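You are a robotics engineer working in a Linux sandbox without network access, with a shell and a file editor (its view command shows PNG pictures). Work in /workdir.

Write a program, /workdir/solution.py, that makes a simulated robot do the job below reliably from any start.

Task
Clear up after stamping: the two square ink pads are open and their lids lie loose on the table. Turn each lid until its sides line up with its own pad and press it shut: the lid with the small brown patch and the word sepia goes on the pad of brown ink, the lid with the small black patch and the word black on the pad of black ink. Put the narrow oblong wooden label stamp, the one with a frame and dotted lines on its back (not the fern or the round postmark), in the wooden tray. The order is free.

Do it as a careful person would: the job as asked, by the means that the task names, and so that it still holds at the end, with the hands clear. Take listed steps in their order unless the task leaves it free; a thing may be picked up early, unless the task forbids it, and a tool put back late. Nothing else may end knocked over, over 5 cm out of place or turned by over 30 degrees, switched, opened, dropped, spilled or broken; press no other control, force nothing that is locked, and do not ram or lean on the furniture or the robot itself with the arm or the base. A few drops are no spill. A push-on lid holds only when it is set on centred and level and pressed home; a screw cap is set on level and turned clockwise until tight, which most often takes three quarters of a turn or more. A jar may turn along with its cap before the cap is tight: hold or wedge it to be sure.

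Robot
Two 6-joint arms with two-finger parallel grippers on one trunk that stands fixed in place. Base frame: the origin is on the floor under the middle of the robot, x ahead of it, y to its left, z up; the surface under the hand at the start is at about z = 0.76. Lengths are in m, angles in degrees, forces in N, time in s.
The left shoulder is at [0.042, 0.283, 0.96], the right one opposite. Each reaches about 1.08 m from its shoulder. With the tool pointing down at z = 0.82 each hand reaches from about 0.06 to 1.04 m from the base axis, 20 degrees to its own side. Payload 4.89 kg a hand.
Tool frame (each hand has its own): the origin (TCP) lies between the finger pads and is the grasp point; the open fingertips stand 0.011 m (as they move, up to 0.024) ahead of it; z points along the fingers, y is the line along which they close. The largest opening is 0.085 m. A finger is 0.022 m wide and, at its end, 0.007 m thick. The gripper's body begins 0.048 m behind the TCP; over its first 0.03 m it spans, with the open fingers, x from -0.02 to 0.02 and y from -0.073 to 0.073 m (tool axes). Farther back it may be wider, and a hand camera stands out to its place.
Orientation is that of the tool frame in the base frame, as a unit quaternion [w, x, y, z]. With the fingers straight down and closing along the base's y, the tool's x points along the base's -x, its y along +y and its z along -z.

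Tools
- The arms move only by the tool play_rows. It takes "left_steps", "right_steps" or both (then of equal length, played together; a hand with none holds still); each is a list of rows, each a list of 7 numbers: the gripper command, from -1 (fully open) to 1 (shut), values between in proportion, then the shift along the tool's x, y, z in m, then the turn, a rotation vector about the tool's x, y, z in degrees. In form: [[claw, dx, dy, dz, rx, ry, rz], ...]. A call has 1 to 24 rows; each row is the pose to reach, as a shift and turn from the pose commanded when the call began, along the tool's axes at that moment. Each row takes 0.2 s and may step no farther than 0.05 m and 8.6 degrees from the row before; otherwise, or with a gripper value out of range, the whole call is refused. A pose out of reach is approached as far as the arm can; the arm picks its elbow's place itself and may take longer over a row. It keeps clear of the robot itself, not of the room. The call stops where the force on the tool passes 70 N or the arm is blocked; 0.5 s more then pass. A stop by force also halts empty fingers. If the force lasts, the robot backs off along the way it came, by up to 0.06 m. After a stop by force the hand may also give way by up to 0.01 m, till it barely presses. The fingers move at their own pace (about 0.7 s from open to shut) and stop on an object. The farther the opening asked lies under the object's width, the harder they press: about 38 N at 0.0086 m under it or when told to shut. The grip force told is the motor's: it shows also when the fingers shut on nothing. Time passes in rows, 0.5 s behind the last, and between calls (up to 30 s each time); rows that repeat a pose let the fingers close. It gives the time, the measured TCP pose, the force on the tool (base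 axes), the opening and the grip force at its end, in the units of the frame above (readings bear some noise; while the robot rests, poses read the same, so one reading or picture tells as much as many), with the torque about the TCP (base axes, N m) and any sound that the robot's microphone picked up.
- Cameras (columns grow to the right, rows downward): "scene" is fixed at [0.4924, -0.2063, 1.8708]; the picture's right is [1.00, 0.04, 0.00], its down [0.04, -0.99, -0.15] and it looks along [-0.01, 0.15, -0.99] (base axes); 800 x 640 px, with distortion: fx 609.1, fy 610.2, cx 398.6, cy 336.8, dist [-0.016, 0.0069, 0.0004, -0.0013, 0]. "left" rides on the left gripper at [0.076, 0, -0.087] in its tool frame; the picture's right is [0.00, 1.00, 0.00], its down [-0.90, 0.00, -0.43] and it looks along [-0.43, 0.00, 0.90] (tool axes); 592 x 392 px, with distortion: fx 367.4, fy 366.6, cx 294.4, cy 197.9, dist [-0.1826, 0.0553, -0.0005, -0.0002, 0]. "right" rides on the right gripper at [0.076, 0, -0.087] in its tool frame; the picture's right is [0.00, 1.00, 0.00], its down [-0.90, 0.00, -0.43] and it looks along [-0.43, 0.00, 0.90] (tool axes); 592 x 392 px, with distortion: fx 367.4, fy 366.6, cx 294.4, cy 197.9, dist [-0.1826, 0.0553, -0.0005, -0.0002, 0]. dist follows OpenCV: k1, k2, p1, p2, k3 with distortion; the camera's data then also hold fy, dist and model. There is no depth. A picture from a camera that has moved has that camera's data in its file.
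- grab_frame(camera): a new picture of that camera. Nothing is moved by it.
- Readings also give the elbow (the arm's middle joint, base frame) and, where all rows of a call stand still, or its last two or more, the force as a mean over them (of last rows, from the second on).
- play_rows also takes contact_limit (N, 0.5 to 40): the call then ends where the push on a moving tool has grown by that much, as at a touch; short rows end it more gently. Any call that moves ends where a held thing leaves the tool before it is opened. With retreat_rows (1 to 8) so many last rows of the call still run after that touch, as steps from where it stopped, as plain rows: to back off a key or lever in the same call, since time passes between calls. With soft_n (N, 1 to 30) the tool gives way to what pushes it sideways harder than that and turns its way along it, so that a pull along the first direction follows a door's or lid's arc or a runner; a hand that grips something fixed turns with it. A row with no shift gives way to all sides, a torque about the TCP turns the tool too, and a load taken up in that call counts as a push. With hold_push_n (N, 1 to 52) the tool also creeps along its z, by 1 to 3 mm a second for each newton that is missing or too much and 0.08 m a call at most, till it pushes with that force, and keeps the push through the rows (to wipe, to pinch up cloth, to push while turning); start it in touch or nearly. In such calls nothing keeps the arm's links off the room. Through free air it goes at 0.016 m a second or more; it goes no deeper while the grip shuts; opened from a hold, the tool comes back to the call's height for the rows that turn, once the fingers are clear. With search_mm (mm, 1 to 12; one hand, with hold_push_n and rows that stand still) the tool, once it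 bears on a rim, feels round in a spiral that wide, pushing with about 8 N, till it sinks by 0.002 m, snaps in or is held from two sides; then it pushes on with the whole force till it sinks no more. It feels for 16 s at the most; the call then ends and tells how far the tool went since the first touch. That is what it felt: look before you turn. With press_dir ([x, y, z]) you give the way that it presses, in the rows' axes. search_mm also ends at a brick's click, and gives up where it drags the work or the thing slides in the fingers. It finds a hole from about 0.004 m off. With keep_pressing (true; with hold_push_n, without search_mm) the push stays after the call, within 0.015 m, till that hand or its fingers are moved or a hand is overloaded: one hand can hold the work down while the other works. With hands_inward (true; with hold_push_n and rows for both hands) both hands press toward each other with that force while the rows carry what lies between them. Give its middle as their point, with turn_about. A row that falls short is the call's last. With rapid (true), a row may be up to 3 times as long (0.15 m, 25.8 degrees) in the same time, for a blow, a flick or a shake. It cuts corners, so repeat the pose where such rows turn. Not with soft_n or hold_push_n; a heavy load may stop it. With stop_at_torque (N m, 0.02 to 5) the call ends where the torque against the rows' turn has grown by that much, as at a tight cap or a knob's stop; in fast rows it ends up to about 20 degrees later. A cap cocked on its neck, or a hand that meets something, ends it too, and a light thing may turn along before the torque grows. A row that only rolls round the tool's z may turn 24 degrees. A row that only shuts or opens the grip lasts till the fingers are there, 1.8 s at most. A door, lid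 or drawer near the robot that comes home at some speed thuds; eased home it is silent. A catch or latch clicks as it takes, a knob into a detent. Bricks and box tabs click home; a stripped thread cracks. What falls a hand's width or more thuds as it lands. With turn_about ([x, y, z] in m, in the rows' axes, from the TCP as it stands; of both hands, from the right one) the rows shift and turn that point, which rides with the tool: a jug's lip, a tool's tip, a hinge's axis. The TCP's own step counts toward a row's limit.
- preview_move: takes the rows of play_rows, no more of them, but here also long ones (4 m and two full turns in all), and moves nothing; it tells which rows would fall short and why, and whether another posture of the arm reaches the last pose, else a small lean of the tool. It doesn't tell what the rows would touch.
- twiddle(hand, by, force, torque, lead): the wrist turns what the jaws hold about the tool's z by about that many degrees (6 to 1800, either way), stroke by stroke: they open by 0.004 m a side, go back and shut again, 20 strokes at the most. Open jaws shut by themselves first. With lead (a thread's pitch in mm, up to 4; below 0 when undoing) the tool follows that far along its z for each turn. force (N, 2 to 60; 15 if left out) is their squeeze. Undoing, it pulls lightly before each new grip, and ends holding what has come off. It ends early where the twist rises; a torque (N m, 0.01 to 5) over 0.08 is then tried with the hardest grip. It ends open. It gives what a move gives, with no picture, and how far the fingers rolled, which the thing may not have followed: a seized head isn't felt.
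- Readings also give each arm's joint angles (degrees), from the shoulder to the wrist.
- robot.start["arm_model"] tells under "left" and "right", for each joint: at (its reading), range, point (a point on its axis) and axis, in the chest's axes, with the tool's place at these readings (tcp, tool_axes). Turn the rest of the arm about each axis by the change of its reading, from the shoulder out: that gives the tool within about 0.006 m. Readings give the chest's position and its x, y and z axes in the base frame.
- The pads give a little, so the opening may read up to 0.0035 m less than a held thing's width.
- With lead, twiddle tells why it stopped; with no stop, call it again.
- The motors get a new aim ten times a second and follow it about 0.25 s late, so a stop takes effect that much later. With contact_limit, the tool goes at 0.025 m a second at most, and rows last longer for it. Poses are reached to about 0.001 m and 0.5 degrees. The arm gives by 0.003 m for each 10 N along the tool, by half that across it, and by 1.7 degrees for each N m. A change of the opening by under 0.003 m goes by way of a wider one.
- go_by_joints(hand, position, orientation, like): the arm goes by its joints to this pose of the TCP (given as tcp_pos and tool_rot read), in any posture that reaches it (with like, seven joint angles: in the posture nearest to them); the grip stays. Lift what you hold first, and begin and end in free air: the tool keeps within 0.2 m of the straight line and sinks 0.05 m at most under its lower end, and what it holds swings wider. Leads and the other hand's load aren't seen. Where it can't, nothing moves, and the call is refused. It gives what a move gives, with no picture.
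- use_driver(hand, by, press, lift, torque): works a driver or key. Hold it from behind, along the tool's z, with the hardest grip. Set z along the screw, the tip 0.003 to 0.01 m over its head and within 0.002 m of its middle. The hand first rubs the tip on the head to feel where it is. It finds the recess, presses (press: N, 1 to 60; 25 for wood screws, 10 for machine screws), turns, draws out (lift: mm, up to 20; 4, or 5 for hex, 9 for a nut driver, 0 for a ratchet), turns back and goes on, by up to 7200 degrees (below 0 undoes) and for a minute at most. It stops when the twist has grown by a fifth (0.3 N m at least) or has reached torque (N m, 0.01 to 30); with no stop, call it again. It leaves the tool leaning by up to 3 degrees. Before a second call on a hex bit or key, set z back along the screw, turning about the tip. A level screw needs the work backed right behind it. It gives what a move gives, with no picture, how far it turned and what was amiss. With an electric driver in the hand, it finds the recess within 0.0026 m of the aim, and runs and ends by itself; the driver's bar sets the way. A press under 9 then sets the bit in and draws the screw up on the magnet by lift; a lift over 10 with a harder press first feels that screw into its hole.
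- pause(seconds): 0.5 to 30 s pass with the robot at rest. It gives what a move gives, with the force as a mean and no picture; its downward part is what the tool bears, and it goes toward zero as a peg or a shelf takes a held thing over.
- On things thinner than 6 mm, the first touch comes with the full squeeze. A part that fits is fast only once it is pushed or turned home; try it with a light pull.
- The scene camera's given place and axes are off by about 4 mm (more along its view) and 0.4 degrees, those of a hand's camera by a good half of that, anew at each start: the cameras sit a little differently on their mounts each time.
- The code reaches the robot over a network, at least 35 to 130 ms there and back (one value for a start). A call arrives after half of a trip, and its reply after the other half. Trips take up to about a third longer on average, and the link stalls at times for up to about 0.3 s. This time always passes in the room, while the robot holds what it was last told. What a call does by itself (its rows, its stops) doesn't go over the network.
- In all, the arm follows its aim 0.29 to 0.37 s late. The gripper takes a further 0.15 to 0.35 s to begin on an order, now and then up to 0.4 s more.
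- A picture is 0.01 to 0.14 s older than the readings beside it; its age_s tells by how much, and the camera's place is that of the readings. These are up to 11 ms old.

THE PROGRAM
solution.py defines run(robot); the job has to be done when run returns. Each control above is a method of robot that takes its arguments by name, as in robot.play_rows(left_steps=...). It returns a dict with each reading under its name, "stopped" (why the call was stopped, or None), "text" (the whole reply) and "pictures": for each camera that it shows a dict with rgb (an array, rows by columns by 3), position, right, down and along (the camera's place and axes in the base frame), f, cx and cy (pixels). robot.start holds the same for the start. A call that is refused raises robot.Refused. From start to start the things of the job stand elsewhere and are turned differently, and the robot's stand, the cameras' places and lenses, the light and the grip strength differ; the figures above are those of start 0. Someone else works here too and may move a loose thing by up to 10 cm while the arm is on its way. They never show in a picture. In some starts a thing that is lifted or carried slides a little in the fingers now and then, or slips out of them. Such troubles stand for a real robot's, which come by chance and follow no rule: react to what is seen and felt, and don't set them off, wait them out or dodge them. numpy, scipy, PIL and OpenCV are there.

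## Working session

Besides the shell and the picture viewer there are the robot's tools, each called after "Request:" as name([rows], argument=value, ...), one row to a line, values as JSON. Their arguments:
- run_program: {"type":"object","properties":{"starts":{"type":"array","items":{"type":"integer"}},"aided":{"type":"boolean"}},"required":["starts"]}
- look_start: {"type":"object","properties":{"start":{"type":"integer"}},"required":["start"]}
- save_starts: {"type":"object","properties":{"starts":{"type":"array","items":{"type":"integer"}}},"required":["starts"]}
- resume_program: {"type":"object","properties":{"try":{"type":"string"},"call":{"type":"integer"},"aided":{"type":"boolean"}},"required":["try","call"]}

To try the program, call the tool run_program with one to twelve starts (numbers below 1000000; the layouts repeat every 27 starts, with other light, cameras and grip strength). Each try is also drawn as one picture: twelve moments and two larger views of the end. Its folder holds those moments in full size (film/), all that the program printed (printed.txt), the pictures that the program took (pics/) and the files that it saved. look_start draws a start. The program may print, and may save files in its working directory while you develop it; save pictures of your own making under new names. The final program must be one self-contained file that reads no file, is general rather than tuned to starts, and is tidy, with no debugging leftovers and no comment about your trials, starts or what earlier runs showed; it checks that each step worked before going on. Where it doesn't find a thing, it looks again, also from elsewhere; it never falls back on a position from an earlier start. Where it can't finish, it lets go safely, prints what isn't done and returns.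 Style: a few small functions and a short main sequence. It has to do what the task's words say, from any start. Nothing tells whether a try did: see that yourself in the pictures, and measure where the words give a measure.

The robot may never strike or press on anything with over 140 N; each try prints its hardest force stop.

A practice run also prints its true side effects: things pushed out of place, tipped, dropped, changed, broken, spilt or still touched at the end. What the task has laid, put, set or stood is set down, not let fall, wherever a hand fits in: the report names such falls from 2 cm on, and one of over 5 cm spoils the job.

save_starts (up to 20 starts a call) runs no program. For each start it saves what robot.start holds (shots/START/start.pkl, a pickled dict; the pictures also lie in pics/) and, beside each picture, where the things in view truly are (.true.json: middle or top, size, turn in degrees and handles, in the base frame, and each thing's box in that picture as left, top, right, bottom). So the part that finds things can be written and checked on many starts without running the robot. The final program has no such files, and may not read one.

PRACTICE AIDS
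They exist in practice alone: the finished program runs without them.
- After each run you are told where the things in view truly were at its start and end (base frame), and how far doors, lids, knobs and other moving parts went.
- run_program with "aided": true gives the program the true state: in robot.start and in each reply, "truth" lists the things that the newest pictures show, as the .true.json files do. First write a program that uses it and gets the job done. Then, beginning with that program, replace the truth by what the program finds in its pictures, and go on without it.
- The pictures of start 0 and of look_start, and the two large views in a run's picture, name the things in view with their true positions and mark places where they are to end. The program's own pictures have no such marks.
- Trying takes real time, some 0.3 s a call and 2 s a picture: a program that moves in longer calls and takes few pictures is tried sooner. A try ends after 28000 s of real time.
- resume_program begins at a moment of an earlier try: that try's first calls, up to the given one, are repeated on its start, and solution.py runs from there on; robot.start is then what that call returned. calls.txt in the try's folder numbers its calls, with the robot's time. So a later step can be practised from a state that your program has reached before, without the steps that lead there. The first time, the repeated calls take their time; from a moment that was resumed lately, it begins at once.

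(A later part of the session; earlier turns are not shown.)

```bash
cd /workdir/dev; sed -n '236,285p;420,495p;570,800p' final.py
```

```text
    return cv2.matchTemplate(face, drawing[::3, ::3], cv2.TM_CCOEFF_NORMED).max()


def rubber_patch(picture, place):
    """The pose, length and width of the patch of a stamp's red rubber nearest to the place, or None."""
    points = grid(Pose(np.r_[place[:2], TABLE + 0.03], LEVEL), 0.18, 0.001)
    red, green, blue = np.moveaxis(picture.colours(points, 0.7) + 5, 2, 0)
    redness = red / green * np.minimum(blue / green, green / blue)
    count, labels = cv2.connectedComponents(np.uint8(redness > 1.18 * np.nanmedian(redness)))
    patches = []
    for spots in (points[labels == label] for label in range(1, count)):
        if len(spots) > 40:
            spreads, axes = np.linalg.eigh(np.cov(spots[:, :2].T))
            width, length = np.sqrt(12 * abs(spreads))
            if 0.02 < length < 0.064 and width < length - 0.013:
                patches.append((Pose(spots.mean(0), turn(heading(axes[:, 1]) * UP)), length, width))
    return min(patches, key=lambda patch: distance(patch[0].pos, place), default=None)


def locate(picture, kind, ink, place, radius):
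    """The pose of such a thing near the place, or None."""
    for match, pose in matches(picture, kind, place, radius):
        if match < kind.least_match:
            return None
        if kind is LID:
            pose = fit(picture, kind, pose, SLIDE_AND_RISE) or fit(picture, kind, pose, FREE)
        if kind is PAD:
            pose = fit(picture, kind, pose, SLIDE)
        if kind.name == STAMP.name and print_match(picture, kind, pose) < 0.55:
            continue
        if pose and (not ink or ink_of(picture, kind, pose) == ink):
            return pose


def confirm(picture, kind, pose):
    """The pose of the thing close under the hand, which must still lie where it was seen."""
    if kind.face:
        seen = fit(picture, kind, pose, FREE)
    else:
        _, found = max((next(matches(picture, kind, pose.pos, 0.015, rise), (0, pose))
                        for rise in np.linspace(-0.009, 0.009, 7)), key=lambda option: option[0])
        there = print_match(picture, kind, found) > 0.42 and abs(found.axes[:, 0] @ pose.axes[:, 0]) > 0.98
        seen = Pose(np.r_[found.pos[:2], pose.pos[2]], pose.axes) if there else None
    require(seen, f"the {kind.name} has been moved")
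    return seen


def heights(picture, other, points, cell):
    """Heights over the table by stereo. The rows of points run from the first camera toward the other."""
    images = [view.colours(points) for view in (picture, other)]
            return poses
    raise Trouble("the camera cannot be brought over the place")


def spot(arm, kind, ink, place, radius=0.25):
    """Look down on a place and return the thing's pose if it lies near."""
    arm.move(*viewpoints(arm, [np.r_[place[:2], TABLE]], 0.4), tolerance=0.12)
    return locate(arm.look(), kind, ink, place, radius)


def places(arm, kind, ink):
    """Where to look: where the thing was last, where the scene camera suggests, then all over the arm's zone."""
    if (kind.name, ink) in arm.last_seen:
        yield arm.last_seen[kind.name, ink].pos
    (low, high), middle = arm.zone, arm.zone.mean(0)
    scene = Picture(arm.robot.grab_frame(camera="scene")["pictures"]["scene"])
    guesses = (pose.pos for _, pose in matches(scene, kind, middle, distance(low, middle)))
    yield from itertools.islice((at for at in guesses if np.all((low < at[:2]) & (at[:2] < high))), 3)
    spots = itertools.product(*(np.arange(a + 0.1, b, 0.2) for a, b in zip(low, high)))
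    yield from sorted(map(np.array, spots), key=lambda at: distance(at, middle))


def find(arm, kind, ink=None):
    for place in places(arm, kind, ink):
        pose = spot(arm, kind, ink, place)
        if pose and distance(pose.pos, place) > 0.06:
            pose = spot(arm, kind, ink, pose.pos)
        if pose:
            arm.last_seen[kind.name, ink] = pose
            return pose
    raise Trouble(f"the {kind.name} was not found")


def inspect_rubber(arm, rubber):
    """How and where a tumbled stamp lies, told by its rubber as seen from two sides, or None if this is no rubber."""
    views = []
    for pose in viewpoints(arm, rubber.outer([(0, -0.06, 0), (0, 0.06, 0)]), 0.36):
        arm.move(pose, tolerance=0.03)
        views.append(rubber_patch(arm.look(), rubber.pos) or (rubber, 0, 0))
    poses, lengths, widths = zip(*views)
    if max(widths) < 0.005 or distance(poses[0].pos, poses[1].pos) > 0.02:
        return None
    kind = UPTURNED if min(widths) > 0.022 else ON_SIDE if max(lengths) > 0.039 else ON_END
    axes = rubber.axes @ turn(180 * (widths[0] > widths[1]) * UP)  # y is the side from which more rubber shows
    middle = (poses[0].pos + poses[1].pos) / 2 - (0 if kind is UPTURNED else 0.013) * axes[:, 1]
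    return kind, Pose(np.r_[middle[:2], TABLE + 0.003 + kind.size[2]], axes)


def find_tumbled(arm):
    """How and where the stamp lies if it leans or has tumbled over near where the hand left it, else None."""
    last = arm.last_seen.get((STAMP.name, None))
    if not last or spot(arm, STAMP, None, last.pos):
        return None
    picture = arm.look()
    _, guess = next(matches(picture, LEANING, last.pos, 0.12), (0, last))
    leaning = locate(picture, LEANING, None, last.pos, 0.12) or spot(arm, LEANING, None, guess.pos, 0.06)
    patch = rubber_patch(picture, last.pos)
    return (LEANING, leaning) if leaning else patch and inspect_rubber(arm, patch[0])


def calibrate(arm, lid):
    """Find how the hand's camera sits on its mount by looking at one lid from several sides."""
    views = []
    for yaw, lean, height, aside in ((-90, -45, 0.34, 0), (-90, -20, 0.5, 0), (-90, 10, 0.28, 0), (0, -10, 0.31, 0.14),
                                     (0, -10, 0.31, -0.14), (90, 10, 0.28, 0), (90, -20, 0.5, 0), (90, -45, 0.34, 0)):
        goal = aim(tool_axes(yaw, lean), lid.pos, height) * Pose(np.array([0, aside, 0]), LEVEL)
        if arm.reaches(goal):
            arm.move(goal)
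            picture = arm.look()
            seen = locate(picture, LID, None, lid.pos, 0.025)
            require(seen, "the lid was lost from sight")
            views.append((picture, *edge_rays(picture, LID, seen, 0.003)))

    def errors(x):
        mount, pose, glare = x[:6], lid.nudged(x[6:12]), x[12]
        return np.concatenate([mount / [3, 3, 3, 0.3, 0.3, 0.3]] + [
    far_edge = shut.pos + PAD.face * turn(heading(goal.axes[:, 0]) * UP)[:, 0]
    return aim(goal.axes, far_edge, goal.outer(CAMERA)[2] + HOVER - shut.pos[2], 2)


def plan(arm, cloud, kind, source, targets):
    """Choose a hold that is clear both where the thing lies and where it goes, and its pose there."""
    def rate(place, hold, width):
        goal = place * hold
        if not (arm.reaches(goal) and -0.43 < goal.axes[2, 0] < 0.65):  # leaning more, camera or forearm hang too low
            return -1.0, place, hold, width
        poses = approach(arm, goal) + ([peek(goal, place)] if kind is LID and place is not source else [])
        return room(arm, cloud, poses, kind, hold, width), place, hold, width

    options = []
    alike = [(1,), (3,)] if kind.roll else [range(4)]
    for lean, offset, quarters in itertools.product(range(-40, 26, 5), (-0.2, 0, 0.2), alike):
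        grasps = [grasp(kind, quarter, lean, offset) for quarter in quarters]
        (take_room, _, hold, width), (put_room, target, put, _) = (
            max((rate(place, *grip) for place in spots for grip in grasps), key=lambda o: min(o[0], 0.022) - 0.1 * o[3])
            for spots in ([source], targets))
        merit = min(take_room, 0.014) + min(put_room, 0.022) - 0.0002 * abs(lean + 3) - 0.005 * abs(offset)
        if min(take_room, put_room) > 0:
            options.append((merit, hold, width, target * put * hold.inverse()))
    require(options, f"there is no room for the hand at the {kind.name} or where it goes")
    return max(options, key=lambda option: option[0])[1:]


# Handling

class Transfer:
    """One try at taking a thing from where it lies to one of its target poses."""

    def __init__(self, arm, kind, ink, source, targets):
        self.arm, self.kind, self.key, self.source = arm, kind, (kind.name, ink), source
        tops = scan(arm, source.pos, targets[0].pos)
        for pose in [source] + targets:
            tops = without(tops, kind, pose)
        columns = [tops[tops[:, 2] - drop > TABLE] - drop * UP for drop in np.arange(0, 0.2, 0.02)]
        self.cloud = np.concatenate(columns + [tops[tops[:, 2] > TABLE + 0.08] + 0.025 * UP, arm.bumps])
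        self.hold, self.width, self.target = plan(arm, self.cloud, kind, source, targets)
        self.opening = min(OPEN, self.width + PLAY)

    def room(self, poses):
        return room(self.arm, self.cloud, poses, self.kind, self.hold, self.width)

    def pick(self):
        arm, kind = self.arm, self.kind
        hover = (self.source * self.hold).shifted(HOVER * UP)
        arm.move(backed(hover, CLEAR_HEIGHT))
        arm.grip(self.opening)
        arm.move(hover)
        if kind is LID or kind is STAMP:
            self.source = confirm(arm.look(), kind, self.source)
        goal = self.source * self.hold
        arm.move(goal.shifted(HOVER * UP), tolerance=0.0015)
        if arm.feel(goal, 8):
            arm.bumps = np.r_[arm.bumps, arm.pose.outer([(0, side * self.opening, 0.012) for side in (-0.6, 0.6)])]
            raise Trouble(f"the fingers met something beside the {kind.name}")
        arm.grip(self.width - SQUEEZE)
        if abs(arm.gap - self.width) > 0.005:
            arm.grip(self.opening)
            raise Trouble(f"the fingers missed the {kind.name}")
        arm.held = arm.gap

    def route(self, start, goal):
        """Stops on the lowest clear way between two poses: straight or, if that gives more room, by a corner."""
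        def merit(stops):
            rooms = np.array([self.room([pose]) for leg in map(self.arm.path, stops, stops[1:]) for pose in leg])
            clear = rooms.min() > min(0.017, 0.8 * self.room([stops[0], stops[-1]]))
            return clear, -np.maximum(0.03 - rooms, 0).sum() - 0.002 * len(rooms)

        corners = [goal.shifted(turn(angle * UP)[:, 0] * size) for angle in range(0, 360, 30) for size in (0.08, 0.15)]
        for height in np.linspace(CARRY_HEIGHT, CLEAR_HEIGHT, 5):
            ways = [[backed(pose, height) for pose in way]
                    for way in [(start, goal)] + [(start, corner, goal) for corner in corners]]
            best = ways[0] if merit(ways[0])[0] else max(ways, key=merit)
            if merit(best)[0]:
                return best
        return ways[0]

    def carry_over(self, pose):
        arm, start, goal = self.arm, self.arm.pose.shifted(HOVER * UP), (pose * self.hold).shifted(HOVER * UP)
        stops = self.route(start, goal)
        arm.move(start, *stops, goal)

    def set_down(self, pose):
        self.carry_over(pose)
        goal = pose * self.hold
        touched = self.arm.feel(goal.shifted(-0.008 * UP), 5)
        require(touched and self.arm.pose.pos[2] < goal.pos[2] + 0.017, f"the {self.kind.name} did not come to rest")

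    def measure_hold(self):
        picture, expected = self.arm.look(), self.arm.pose * self.hold.inverse()
        lid = fit(picture, LID, expected, FREE) or fit(picture, LID, expected.shifted(-0.008 * UP), FREE)
        require(lid, "the lid sits badly in the fingers")
        self.hold = lid.inverse() * self.arm.pose
        return picture, lid

    def check_pad(self):
        """Look past the lid at the pad, and set the target by where it lies."""
        self.arm.move(peek(self.target * self.hold, self.target))
        picture, lid = self.measure_hold()
        corners = lid.outer(list(itertools.product((-0.038, 0.038), (-0.038, 0.038), (0, -LID.size[2]))))
        picture.rgb[max(0, int(picture.pixels(corners)[:, 1].min())):] = np.nan
        match, pad = next(matches(picture, PAD, self.target.pos, 0.06), (0, self.target))
        quarters = np.round(heading(self.target.axes[:, 0] @ pad.axes) / 90)
        pad = fit(picture, PAD, pad * Pose(ORIGIN, turn(90 * quarters * UP)), SLIDE)
        require(pad and match > 0.4, "the pad has been moved")
        self.target = pad.shifted(SHUT_LID_OVER_PAD * UP)

    def line_up(self, height):
        goal = self.target * self.hold
        require(self.room([goal, goal.shifted(height * UP)]) > 0, "the lid has slid too far in the fingers")
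        self.arm.move(goal.shifted(height * UP), tolerance=0.0015)
        return goal

    def press(self):
        """Push the lid down on its pad, and harder if it sits at the right height but has not snapped."""
        self.line_up(0.02)
        self.measure_hold()
        goal = self.line_up(0.014)
        for force, depth in ((14, 0.007), (25, 0.011)):
            self.arm.feel(goal.shifted(-depth * UP), force)
            if self.arm.snapped or abs(self.arm.pose.pos[2] - goal.pos[2]) > 0.005:
                return

    def press_shut(self):
        for _ in range(2):
            self.carry_over(self.target)
            self.check_pad()
            self.press()
            if self.arm.snapped:
                return
        raise Trouble("the lid did not snap shut")

    def put_back(self):
        """Set the thing down where it came from or, failing that, right under the hand."""
        try:
            self.set_down(self.source)
        except Trouble:
            if self.arm.held:
                self.arm.feel(self.arm.pose.shifted((TABLE - self.arm.pose.pos[2]) * UP), 5)

    def let_go(self):
        arm = self.arm
        arm.last_seen[self.key] = arm.pose * self.hold.inverse()
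        if arm.held:
            arm.grip(self.opening)
        above = arm.pose.shifted(HOVER * UP)
        arm.move(above, backed(above, CLEAR_HEIGHT))
        arm.grip(OPEN)

    def run(self, deliver):
        """Pick the thing up, deliver it and draw the hand back."""
        try:
            self.pick()
            deliver()
        except Trouble:
            if self.arm.held and not self.arm.snapped:
                self.put_back()
            raise
        finally:
            self.let_go()


# The job

def stow_stamp(arm):
    floor = find(arm, TRAY).shifted((TRAY_FLOOR - TRAY.size[2]) * UP)
    kind, stamp = find_tumbled(arm) or (STAMP, find(arm, STAMP))
    targets = [resting(kind, floor * Pose(np.array([along, 0, 0]), turn(yaw * UP)))
               for along in (0, -0.05, 0.05) for yaw in (range(0, 360, 90) if kind.roll else [0])]
    transfer = Transfer(arm, kind, None, stamp, targets)
    transfer.run(lambda: transfer.set_down(transfer.target))
    require(kind is not UPTURNED, "the stamp still lies on its side")
    x, y, _ = find(arm, TRAY).inner(find(arm, STAMP).pos)
    require(within(x, y, *TRAY.size[:2] / 2 - 0.02), "the stamp lies outside the tray")


def shut_pad(arm, ink):
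    if not arm.mount_error.any():
        calibrate(arm, find(arm, LID, ink))
    if not arm.snapped:
        lid, pad = find(arm, LID, ink), arm.last_seen.get((PAD.name, ink))
        if not pad or distance(lid.pos, pad.pos) > 0.11:  # a lid that lies nearer may hide the pad
            pad = find(arm, PAD, ink)
        transfer = Transfer(arm, LID, ink, lid, [pad.shifted(SHUT_LID_OVER_PAD * UP)])
        transfer.run(transfer.press_shut)
    lid, pad = find(arm, LID, ink), arm.last_seen[PAD.name, ink]
    require(distance(lid.pos, pad.pos) < 0.03, "the lid is not on its pad")


def park(arm):
    """Draw the hand straight back, which clears the lamp, and only then aside."""
    above, parked = backed(arm.pose, CLEAR_HEIGHT), Pose(np.r_[PARKING[arm.side], TABLE + 0.34], tool_axes(0))
    arm.move(above, Pose(np.r_[parked.pos[0], above.pos[1:]], parked.axes), parked)


def attempt(job, description):
    for _ in range(10):
        try:
            return job()
        except Trouble as trouble:
            complaint = trouble
    print(f"Not done: {description} ({complaint}).")


def run(robot):
    left, right = Arm(robot, "left"), Arm(robot, "right")
    for arm in (left, right):
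        attempt(lambda: park(arm), f"moving the {arm.side} arm aside")
    attempt(lambda: stow_stamp(right), "putting the label stamp in the tray")
    attempt(lambda: park(right), "moving the right arm aside")
    for ink in ("black", "brown"):
        left.snapped = False
        attempt(lambda: shut_pad(left, ink), f"shutting the pad of {ink} ink")
    attempt(lambda: park(left), "moving the left arm aside")
```

```bash
cd /workdir; ls; ls dev | head -100; wc -l dev/final.py; sed -n 1,270p dev/final.py
```

```text
dev
pics
runs
shots
solution.py
start0
ba.py
base.py
build.sh
core.py
dbg.py
det.py
det2.py
ends.py
exp1.py
exp2.py
exp3.py
exp4.py
exp5.py
final.py
fit.py
geo.py
h1.py
h1run.py
h2run.py
harvest.pkl
harvest.py
harvest2.py
hv.py
inks.py
kin.py
m0.png
m1.png
m2.png
m3.png
m4.png
main.py
main_011.py
main_012.py
main_013.py
main_015.py
main_016.py
main_018.py
main_021.py
mont.py
rp.py
st.py
stampcases.pkl
stampcases2.pkl
strip.py
summ.py
t1.py
t10.py
t11.py
t12.py
t13.py
t14.py
t15.py
t16.py
t17.py
t18.py
t19.py
t2.py
t20.py
t21.py
t22.py
t23.py
t24.py
t25.py
t26.py
t3.py
t4.py
t5.py
t6.py
t7.py
t8.py
t9.py
tumbled.pkl
vis.py
786 dev/final.py
"""Put the label stamp in the tray and press each lid onto its own ink pad."""
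import itertools
from collections import namedtuple

import cv2
import numpy as np
from scipy.ndimage import gaussian_filter1d
from scipy.optimize import least_squares
from scipy.spatial.transform import Rotation

TABLE = 0.76
ORIGIN, UP, LEVEL = np.zeros(3), np.array([0.0, 0.0, 1.0]), np.eye(3)
DOWNWARD = np.diag([-1.0, 1.0, -1.0])
CAMERA, WRIST = np.array([0.0758, 0.0, -0.0873]), np.array([0.0, 0.0, -0.242])
OPEN, PLAY, SQUEEZE, HOVER = 0.085, 0.022, 0.014, 0.04
FINGERTIPS = (0.034, 0.05, 0.074, 0.085), (0.0235, 0.0212, 0.0152, 0.011)  # opening, reach past the TCP
CARRY_HEIGHT, CLEAR_HEIGHT = TABLE + 0.095, TABLE + 0.23
ZONES = {"left": np.array([[0.2, -0.15], [1.0, 0.4]]), "right": np.array([[0.1, -0.55], [0.5, 0.3]])}
LAMP_CORNER = np.array([0.8, -0.36]), 0.27  # centre and radius of the part of the desk that the lamp hangs over
PARKING = {"left": (0.42, 0.58), "right": (0.45, -0.42)}
HAND = np.array([[(-0.02, -0.075, -0.105), (0.02, 0.075, -0.025)],   # knuckles
                 [(-0.04, -0.04, -0.3), (0.04, 0.04, -0.07)],        # body
                 [(0.04, -0.018, -0.13), (0.105, 0.018, -0.07)],     # camera
                 [(-0.072, -0.025, -0.135), (-0.03, 0.025, -0.085)],  # plug
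                 [(-0.06, -0.06, -0.3), (0.06, 0.06, -0.18)]])       # wrist


class Trouble(Exception):
    """A step did not work."""


def require(condition, complaint):
    if not condition:
        raise Trouble(complaint)


# Geometry

class Pose(namedtuple("Pose", "pos axes")):
    def outer(self, points):
        return self.pos + np.asarray(points) @ self.axes.T

    def inner(self, points):
        return (np.asarray(points) - self.pos) @ self.axes

    def __mul__(self, other):
        return Pose(self.outer(other.pos), self.axes @ other.axes)

    def inverse(self):
        return Pose(self.inner(ORIGIN), self.axes.T)

    def shifted(self, shift):
        return Pose(self.pos + shift, self.axes)

    def nudged(self, change):
        return self * Pose(change[:3] / 1000, turn(change[3:]))


def turn(vector):
    return Rotation.from_rotvec(vector, degrees=True).as_matrix()


def tool_axes(yaw, lean=0.0):
    return turn(yaw * UP) @ DOWNWARD @ turn([0, -lean, 0])


def heading(vector):
    return np.degrees(np.arctan2(vector[1], vector[0]))


def distance(a, b):
    return np.linalg.norm(a[..., :2] - b[..., :2], axis=-1)


def grid(pose, reach, cell):
    xs, ys = (np.arange(-n, n + 1) * cell for n in (np.broadcast_to(reach, 2) / cell).astype(int))
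    return pose.outer(np.dstack(np.meshgrid(xs, ys, 0)))


# Pictures

class Picture:
    def __init__(self, data, camera=None):
        self.data, self.rgb = data, data["rgb"].astype(np.float32)
        axes = np.column_stack([data["right"], data["down"], data["along"]])
        self.camera = Pose(np.array(data["position"] if camera is None else camera), axes)

    def pixels(self, points):
        rays = self.camera.inner(points)
        flat = np.clip(rays[..., :2] / np.maximum(rays[..., 2:], 1e-3), -1.5, 1.5)
        k1, k2, p1, p2, k3 = self.data["dist"]
        r2 = (flat ** 2).sum(-1, keepdims=True)
        flat = flat * (1 + r2 * (k1 + r2 * (k2 + r2 * k3)) + 2 * flat @ [[p2], [p1]]) + r2 * [p2, p1]
        return flat * [self.data["f"], self.data["fy"]] + [self.data["cx"], self.data["cy"]]

    def colours(self, points, blur=0.1):
        """Colours at a sheet of points in the base frame, NaN where it is out of view."""
        return cv2.remap(cv2.GaussianBlur(self.rgb, (0, 0), blur), np.float32(self.pixels(points)), None,
                         cv2.INTER_LINEAR, borderValue=(np.nan,) * 3)

    def pixel_size(self, point):
        return np.linalg.norm(point - self.camera.pos) / self.data["f"]


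def within(x, y, half_x, half_y):
    return (abs(x) < half_x) & (abs(y) < half_y)


def lid_shade(x, y):
    return np.select([within(x + 12.6, y - 22, 3, 4.5), within(x - 13.5, y, 6.5, 24), within(x + 1, y, 5, 25),
                      within(x, y, 31, 31), within(x, y, 37, 37)], [0.2, 0.5, 0.62, 0.8, 0.1], 0.5)


def pad_shade(x, y):
    return np.select([within(x, y, 29, 29), within(x, y, 37, 37)], [0.28, 0.1], 0.55)


def stamp_shade(x, y):
    outer, inner = (np.max([abs(x) * 0.6 - a, abs(y) - a, (abs(x) * 0.6 + abs(y) - b) * 0.7], axis=0)
                    for a, b in ((14.6, 25.2), (12.1, 20.2)))
    lines = (abs(outer) < 0.6) | (abs(inner) < 0.3) | within(x, abs(y) - 3.15, 14.3, 0.3)
    return np.select([lines, within(x, y, 27.5, 16.7)], [0.34, 0.8], 0.36)


def tray_shade(x, y):
    return np.select([within(x, y, 110, 57), within(x, y, 124, 69), within(x, y, 130, 75)], [0.7, 0.45, 0.8], 0.4)


# A thing's pose is that of the middle of its top. face: half the side of the light square on it.
# roll: how far a tumbled stamp is tipped toward its own y, so that it settles on its next face.
Kind = namedtuple("Kind", "name size shade period least_match face roll", defaults=(None, 0))
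LID = Kind("lid", np.array([0.074, 0.074, 0.0115]), lid_shade, 360, 0.6, 0.0308)
PAD = Kind("pad", np.array([0.076, 0.076, 0.0145]), pad_shade, 90, 0.5, 0.029)
STAMP = Kind("label stamp", np.array([0.056, 0.034, 0.025]), stamp_shade, 180, 0.36)
TRAY = Kind("tray", np.array([0.26, 0.15, 0.022]), tray_shade, 180, 0.38)
LEANING = Kind(STAMP.name, np.array([0.045, 0.034, 0.035]), lambda x, y: stamp_shade(x / 0.8, y), 180, 0.3)
UPTURNED = STAMP._replace(roll=65)
ON_SIDE = STAMP._replace(size=STAMP.size[[0, 2, 1]], roll=50)
ON_END = STAMP._replace(size=STAMP.size[[1, 2, 0]], roll=50)
SHUT_LID_OVER_PAD, TRAY_FLOOR = 0.0045, 0.004
SLIDE, SLIDE_AND_RISE, FREE = [0, 1, 5], [0, 1, 2, 5], [0, 1, 2, 3, 4, 5]
SIDES = np.repeat([[1, 0, 0], [0, 1, 0], [-1, 0, 0], [0, -1, 0]], 24, axis=0)


def contrast(image, spread):
    image = np.float32(np.log(image + 0.03))
    mean, share = (cv2.GaussianBlur(np.float32(layer), (0, 0), spread)
                   for layer in (np.nan_to_num(image), np.isfinite(image)))
    return np.nan_to_num(image - mean / (share + 1e-6))


def template(kind, cell):
    points = grid(Pose(ORIGIN, LEVEL), 0.55 * kind.size[:2] + 10 * cell, cell / 5) * 1000
    shade = contrast(cv2.GaussianBlur(kind.shade(points[..., 0], points[..., 1]), (0, 0), 4.5), 20)
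    middle, half = np.array(shade.shape) // 2, (0.55 * kind.size[1::-1] / cell).astype(int) * 5
    shade = shade[tuple(slice(m - h, m + h + 1, 5) for m, h in zip(middle, half))]
    return (shade - shade.mean()) / shade.std() / shade.size


def matches(picture, kind, centre, radius, rise=0.0):
    """Yield the match and pose of what looks most like this kind of thing round the centre, best first."""
    centre = np.r_[centre[:2], TABLE + kind.size[2] + rise]
    pixel = picture.pixel_size(centre)
    cell = max(pixel, kind.size[1] / 40)
    pattern = template(kind, cell)
    points = grid(Pose(centre, LEVEL), radius + 0.7 * kind.size[0], cell)
    image = contrast(picture.colours(points, 0.6 * cell / pixel).mean(2) / 255, 4)
    best, best_yaw = np.zeros((2,) + image.shape)
    for yaw in range(0, kind.period, max(3, kind.period // 60)):
        matrix = cv2.getRotationMatrix2D((len(image) // 2,) * 2, yaw, 1)
        turned = cv2.warpAffine(image, matrix, image.shape)
        variance = cv2.blur(turned ** 2, pattern.shape[::-1]) - cv2.blur(turned, pattern.shape[::-1]) ** 2
        match = cv2.filter2D(turned, -1, pattern) / np.sqrt(variance + 0.001)
        match = cv2.warpAffine(match, cv2.invertAffineTransform(matrix), image.shape)
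        best_yaw[match > best] = yaw
        best = np.maximum(best, match)
    best[distance(points, centre) > radius] = 0
    while best.any():
        at = np.unravel_index(best.argmax(), best.shape)
        yield best[at], Pose(points[at], turn(best_yaw[at] * UP))
        best[distance(points, points[at]) < 0.8 * kind.size[1]] = 0


def edge_rays(picture, kind, pose, reach):
    """Camera rays to where the light square falls off to its dark rim, and the side that each lies on."""
    steps, step = np.linspace(-reach, reach, 81, retstep=True)
    outline = kind.face * (SIDES + np.cross(UP, SIDES) * np.tile(np.linspace(-0.8, 0.8, 24), 4)[:, None])
    shades = picture.colours(pose.outer(outline[:, None] + SIDES[:, None] * steps[:, None])).mean(2)
    seen = np.isfinite(shades[:, abs(steps) < 0.0031]).all(1)
    width = max(0.7 * picture.pixel_size(pose.pos), reach / 10)
    fall, share = (np.nan_to_num(-gaussian_filter1d(layer, width / step, order=1, mode="nearest"))
                   for layer in (shades[seen], np.log(shades[seen] + 5)))
    fall *= abs(steps - steps[share.argmax(1), None]) < 4 * width
    weights = np.maximum(fall - 0.5 * fall.max(1, keepdims=True), 1e-9)
    edge = outline[seen] + SIDES[seen] * (weights @ steps / weights.sum(1))[:, None]
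    return picture.camera.inner(pose.outer(edge)), SIDES[seen]


def edge_errors(kind, camera, rays, sides):
    """How far the rays miss the square's sides, in mm; the camera's pose is given in the thing's frame."""
    rays = rays @ camera.axes.T
    return 1000 * (((camera.pos - rays * camera.pos[2] / rays[:, 2:]) * sides).sum(1) - kind.face)


def fit(picture, kind, pose, freedom):
    """The exact pose of a lid or pad that lies about at this pose, or None if it is not there."""
    for reach, free in ((0.014, SLIDE), (0.008, freedom), (0.004, freedom), (0.003, freedom)):
        spread = np.eye(6)[free]
        rays, sides = edge_rays(picture, kind, pose, reach)
        if abs(sides).sum(0)[:2].min() < 8:
            return None
        result = least_squares(
            lambda change: edge_errors(kind, pose.nudged(change @ spread).inverse() * picture.camera, rays, sides),
            np.zeros(len(free)), loss="cauchy", f_scale=150 * reach)
        pose = pose.nudged(result.x @ spread)
    return pose if np.mean(abs(result.fun) < 0.7) > 0.8 else None


def ink_of(picture, kind, pose):
    """The ink on a pad's cushion or a lid's patch, or None if this is no such thing."""
    def colour(x, y, reach):
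        return np.median(picture.colours(grid(Pose(pose.outer([x, y, 0]), pose.axes), reach, 0.0005)), axis=(0, 1))

    middle, rim = colour(0, 0, 0.02), np.median([colour(*0.0338 * side[:2], 0.001) for side in SIDES[::24]], axis=0)
    ink, neutral = (colour(-0.0126, 0.022, 0.002), middle) if kind is LID else (middle, rim)
    red, green, blue = ink / neutral
    if green < 0.8 or kind is PAD:
        return "brown" if 2 * red > 1.13 * (green + blue) else "black"


def print_match(picture, kind, pose, cell=0.0005):
    """How well the face at this pose matches the frame and lines on the label stamp's back."""
    x, y, _ = np.moveaxis(1000 * grid(Pose(ORIGIN, LEVEL), kind.size[:2] / 2 - 0.0013, cell / 3), 2, 0)
    drawing = cv2.GaussianBlur(np.float32(kind.shade(x, y)), (0, 0), 2.4 * picture.pixel_size(pose.pos) / cell)
    face = np.nan_to_num(picture.colours(grid(pose, kind.size[:2] / 2 + 0.0015, cell)).mean(2))
    return cv2.matchTemplate(face, drawing[::3, ::3], cv2.TM_CCOEFF_NORMED).max()


def rubber_patch(picture, place):
    """The pose, length and width of the patch of a stamp's red rubber nearest to the place, or None."""
    points = grid(Pose(np.r_[place[:2], TABLE + 0.03], LEVEL), 0.18, 0.001)
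    red, green, blue = np.moveaxis(picture.colours(points, 0.7) + 5, 2, 0)
    redness = red / green * np.minimum(blue / green, green / blue)
    count, labels = cv2.connectedComponents(np.uint8(redness > 1.18 * np.nanmedian(redness)))
    patches = []
    for spots in (points[labels == label] for label in range(1, count)):
        if len(spots) > 40:
            spreads, axes = np.linalg.eigh(np.cov(spots[:, :2].T))
            width, length = np.sqrt(12 * abs(spreads))
            if 0.02 < length < 0.064 and width < length - 0.013:
                patches.append((Pose(spots.mean(0), turn(heading(axes[:, 1]) * UP)), length, width))
    return min(patches, key=lambda patch: distance(patch[0].pos, place), default=None)


def locate(picture, kind, ink, place, radius):
    """The pose of such a thing near the place, or None."""
    for match, pose in matches(picture, kind, place, radius):
        if match < kind.least_match:
            return None
        if kind is LID:
            pose = fit(picture, kind, pose, SLIDE_AND_RISE) or fit(picture, kind, pose, FREE)
        if kind is PAD:
            pose = fit(picture, kind, pose, SLIDE)
        if kind.name == STAMP.name and print_match(picture, kind, pose) < 0.55:
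            continue
        if pose and (not ink or ink_of(picture, kind, pose) == ink):
            return pose


def confirm(picture, kind, pose):
```

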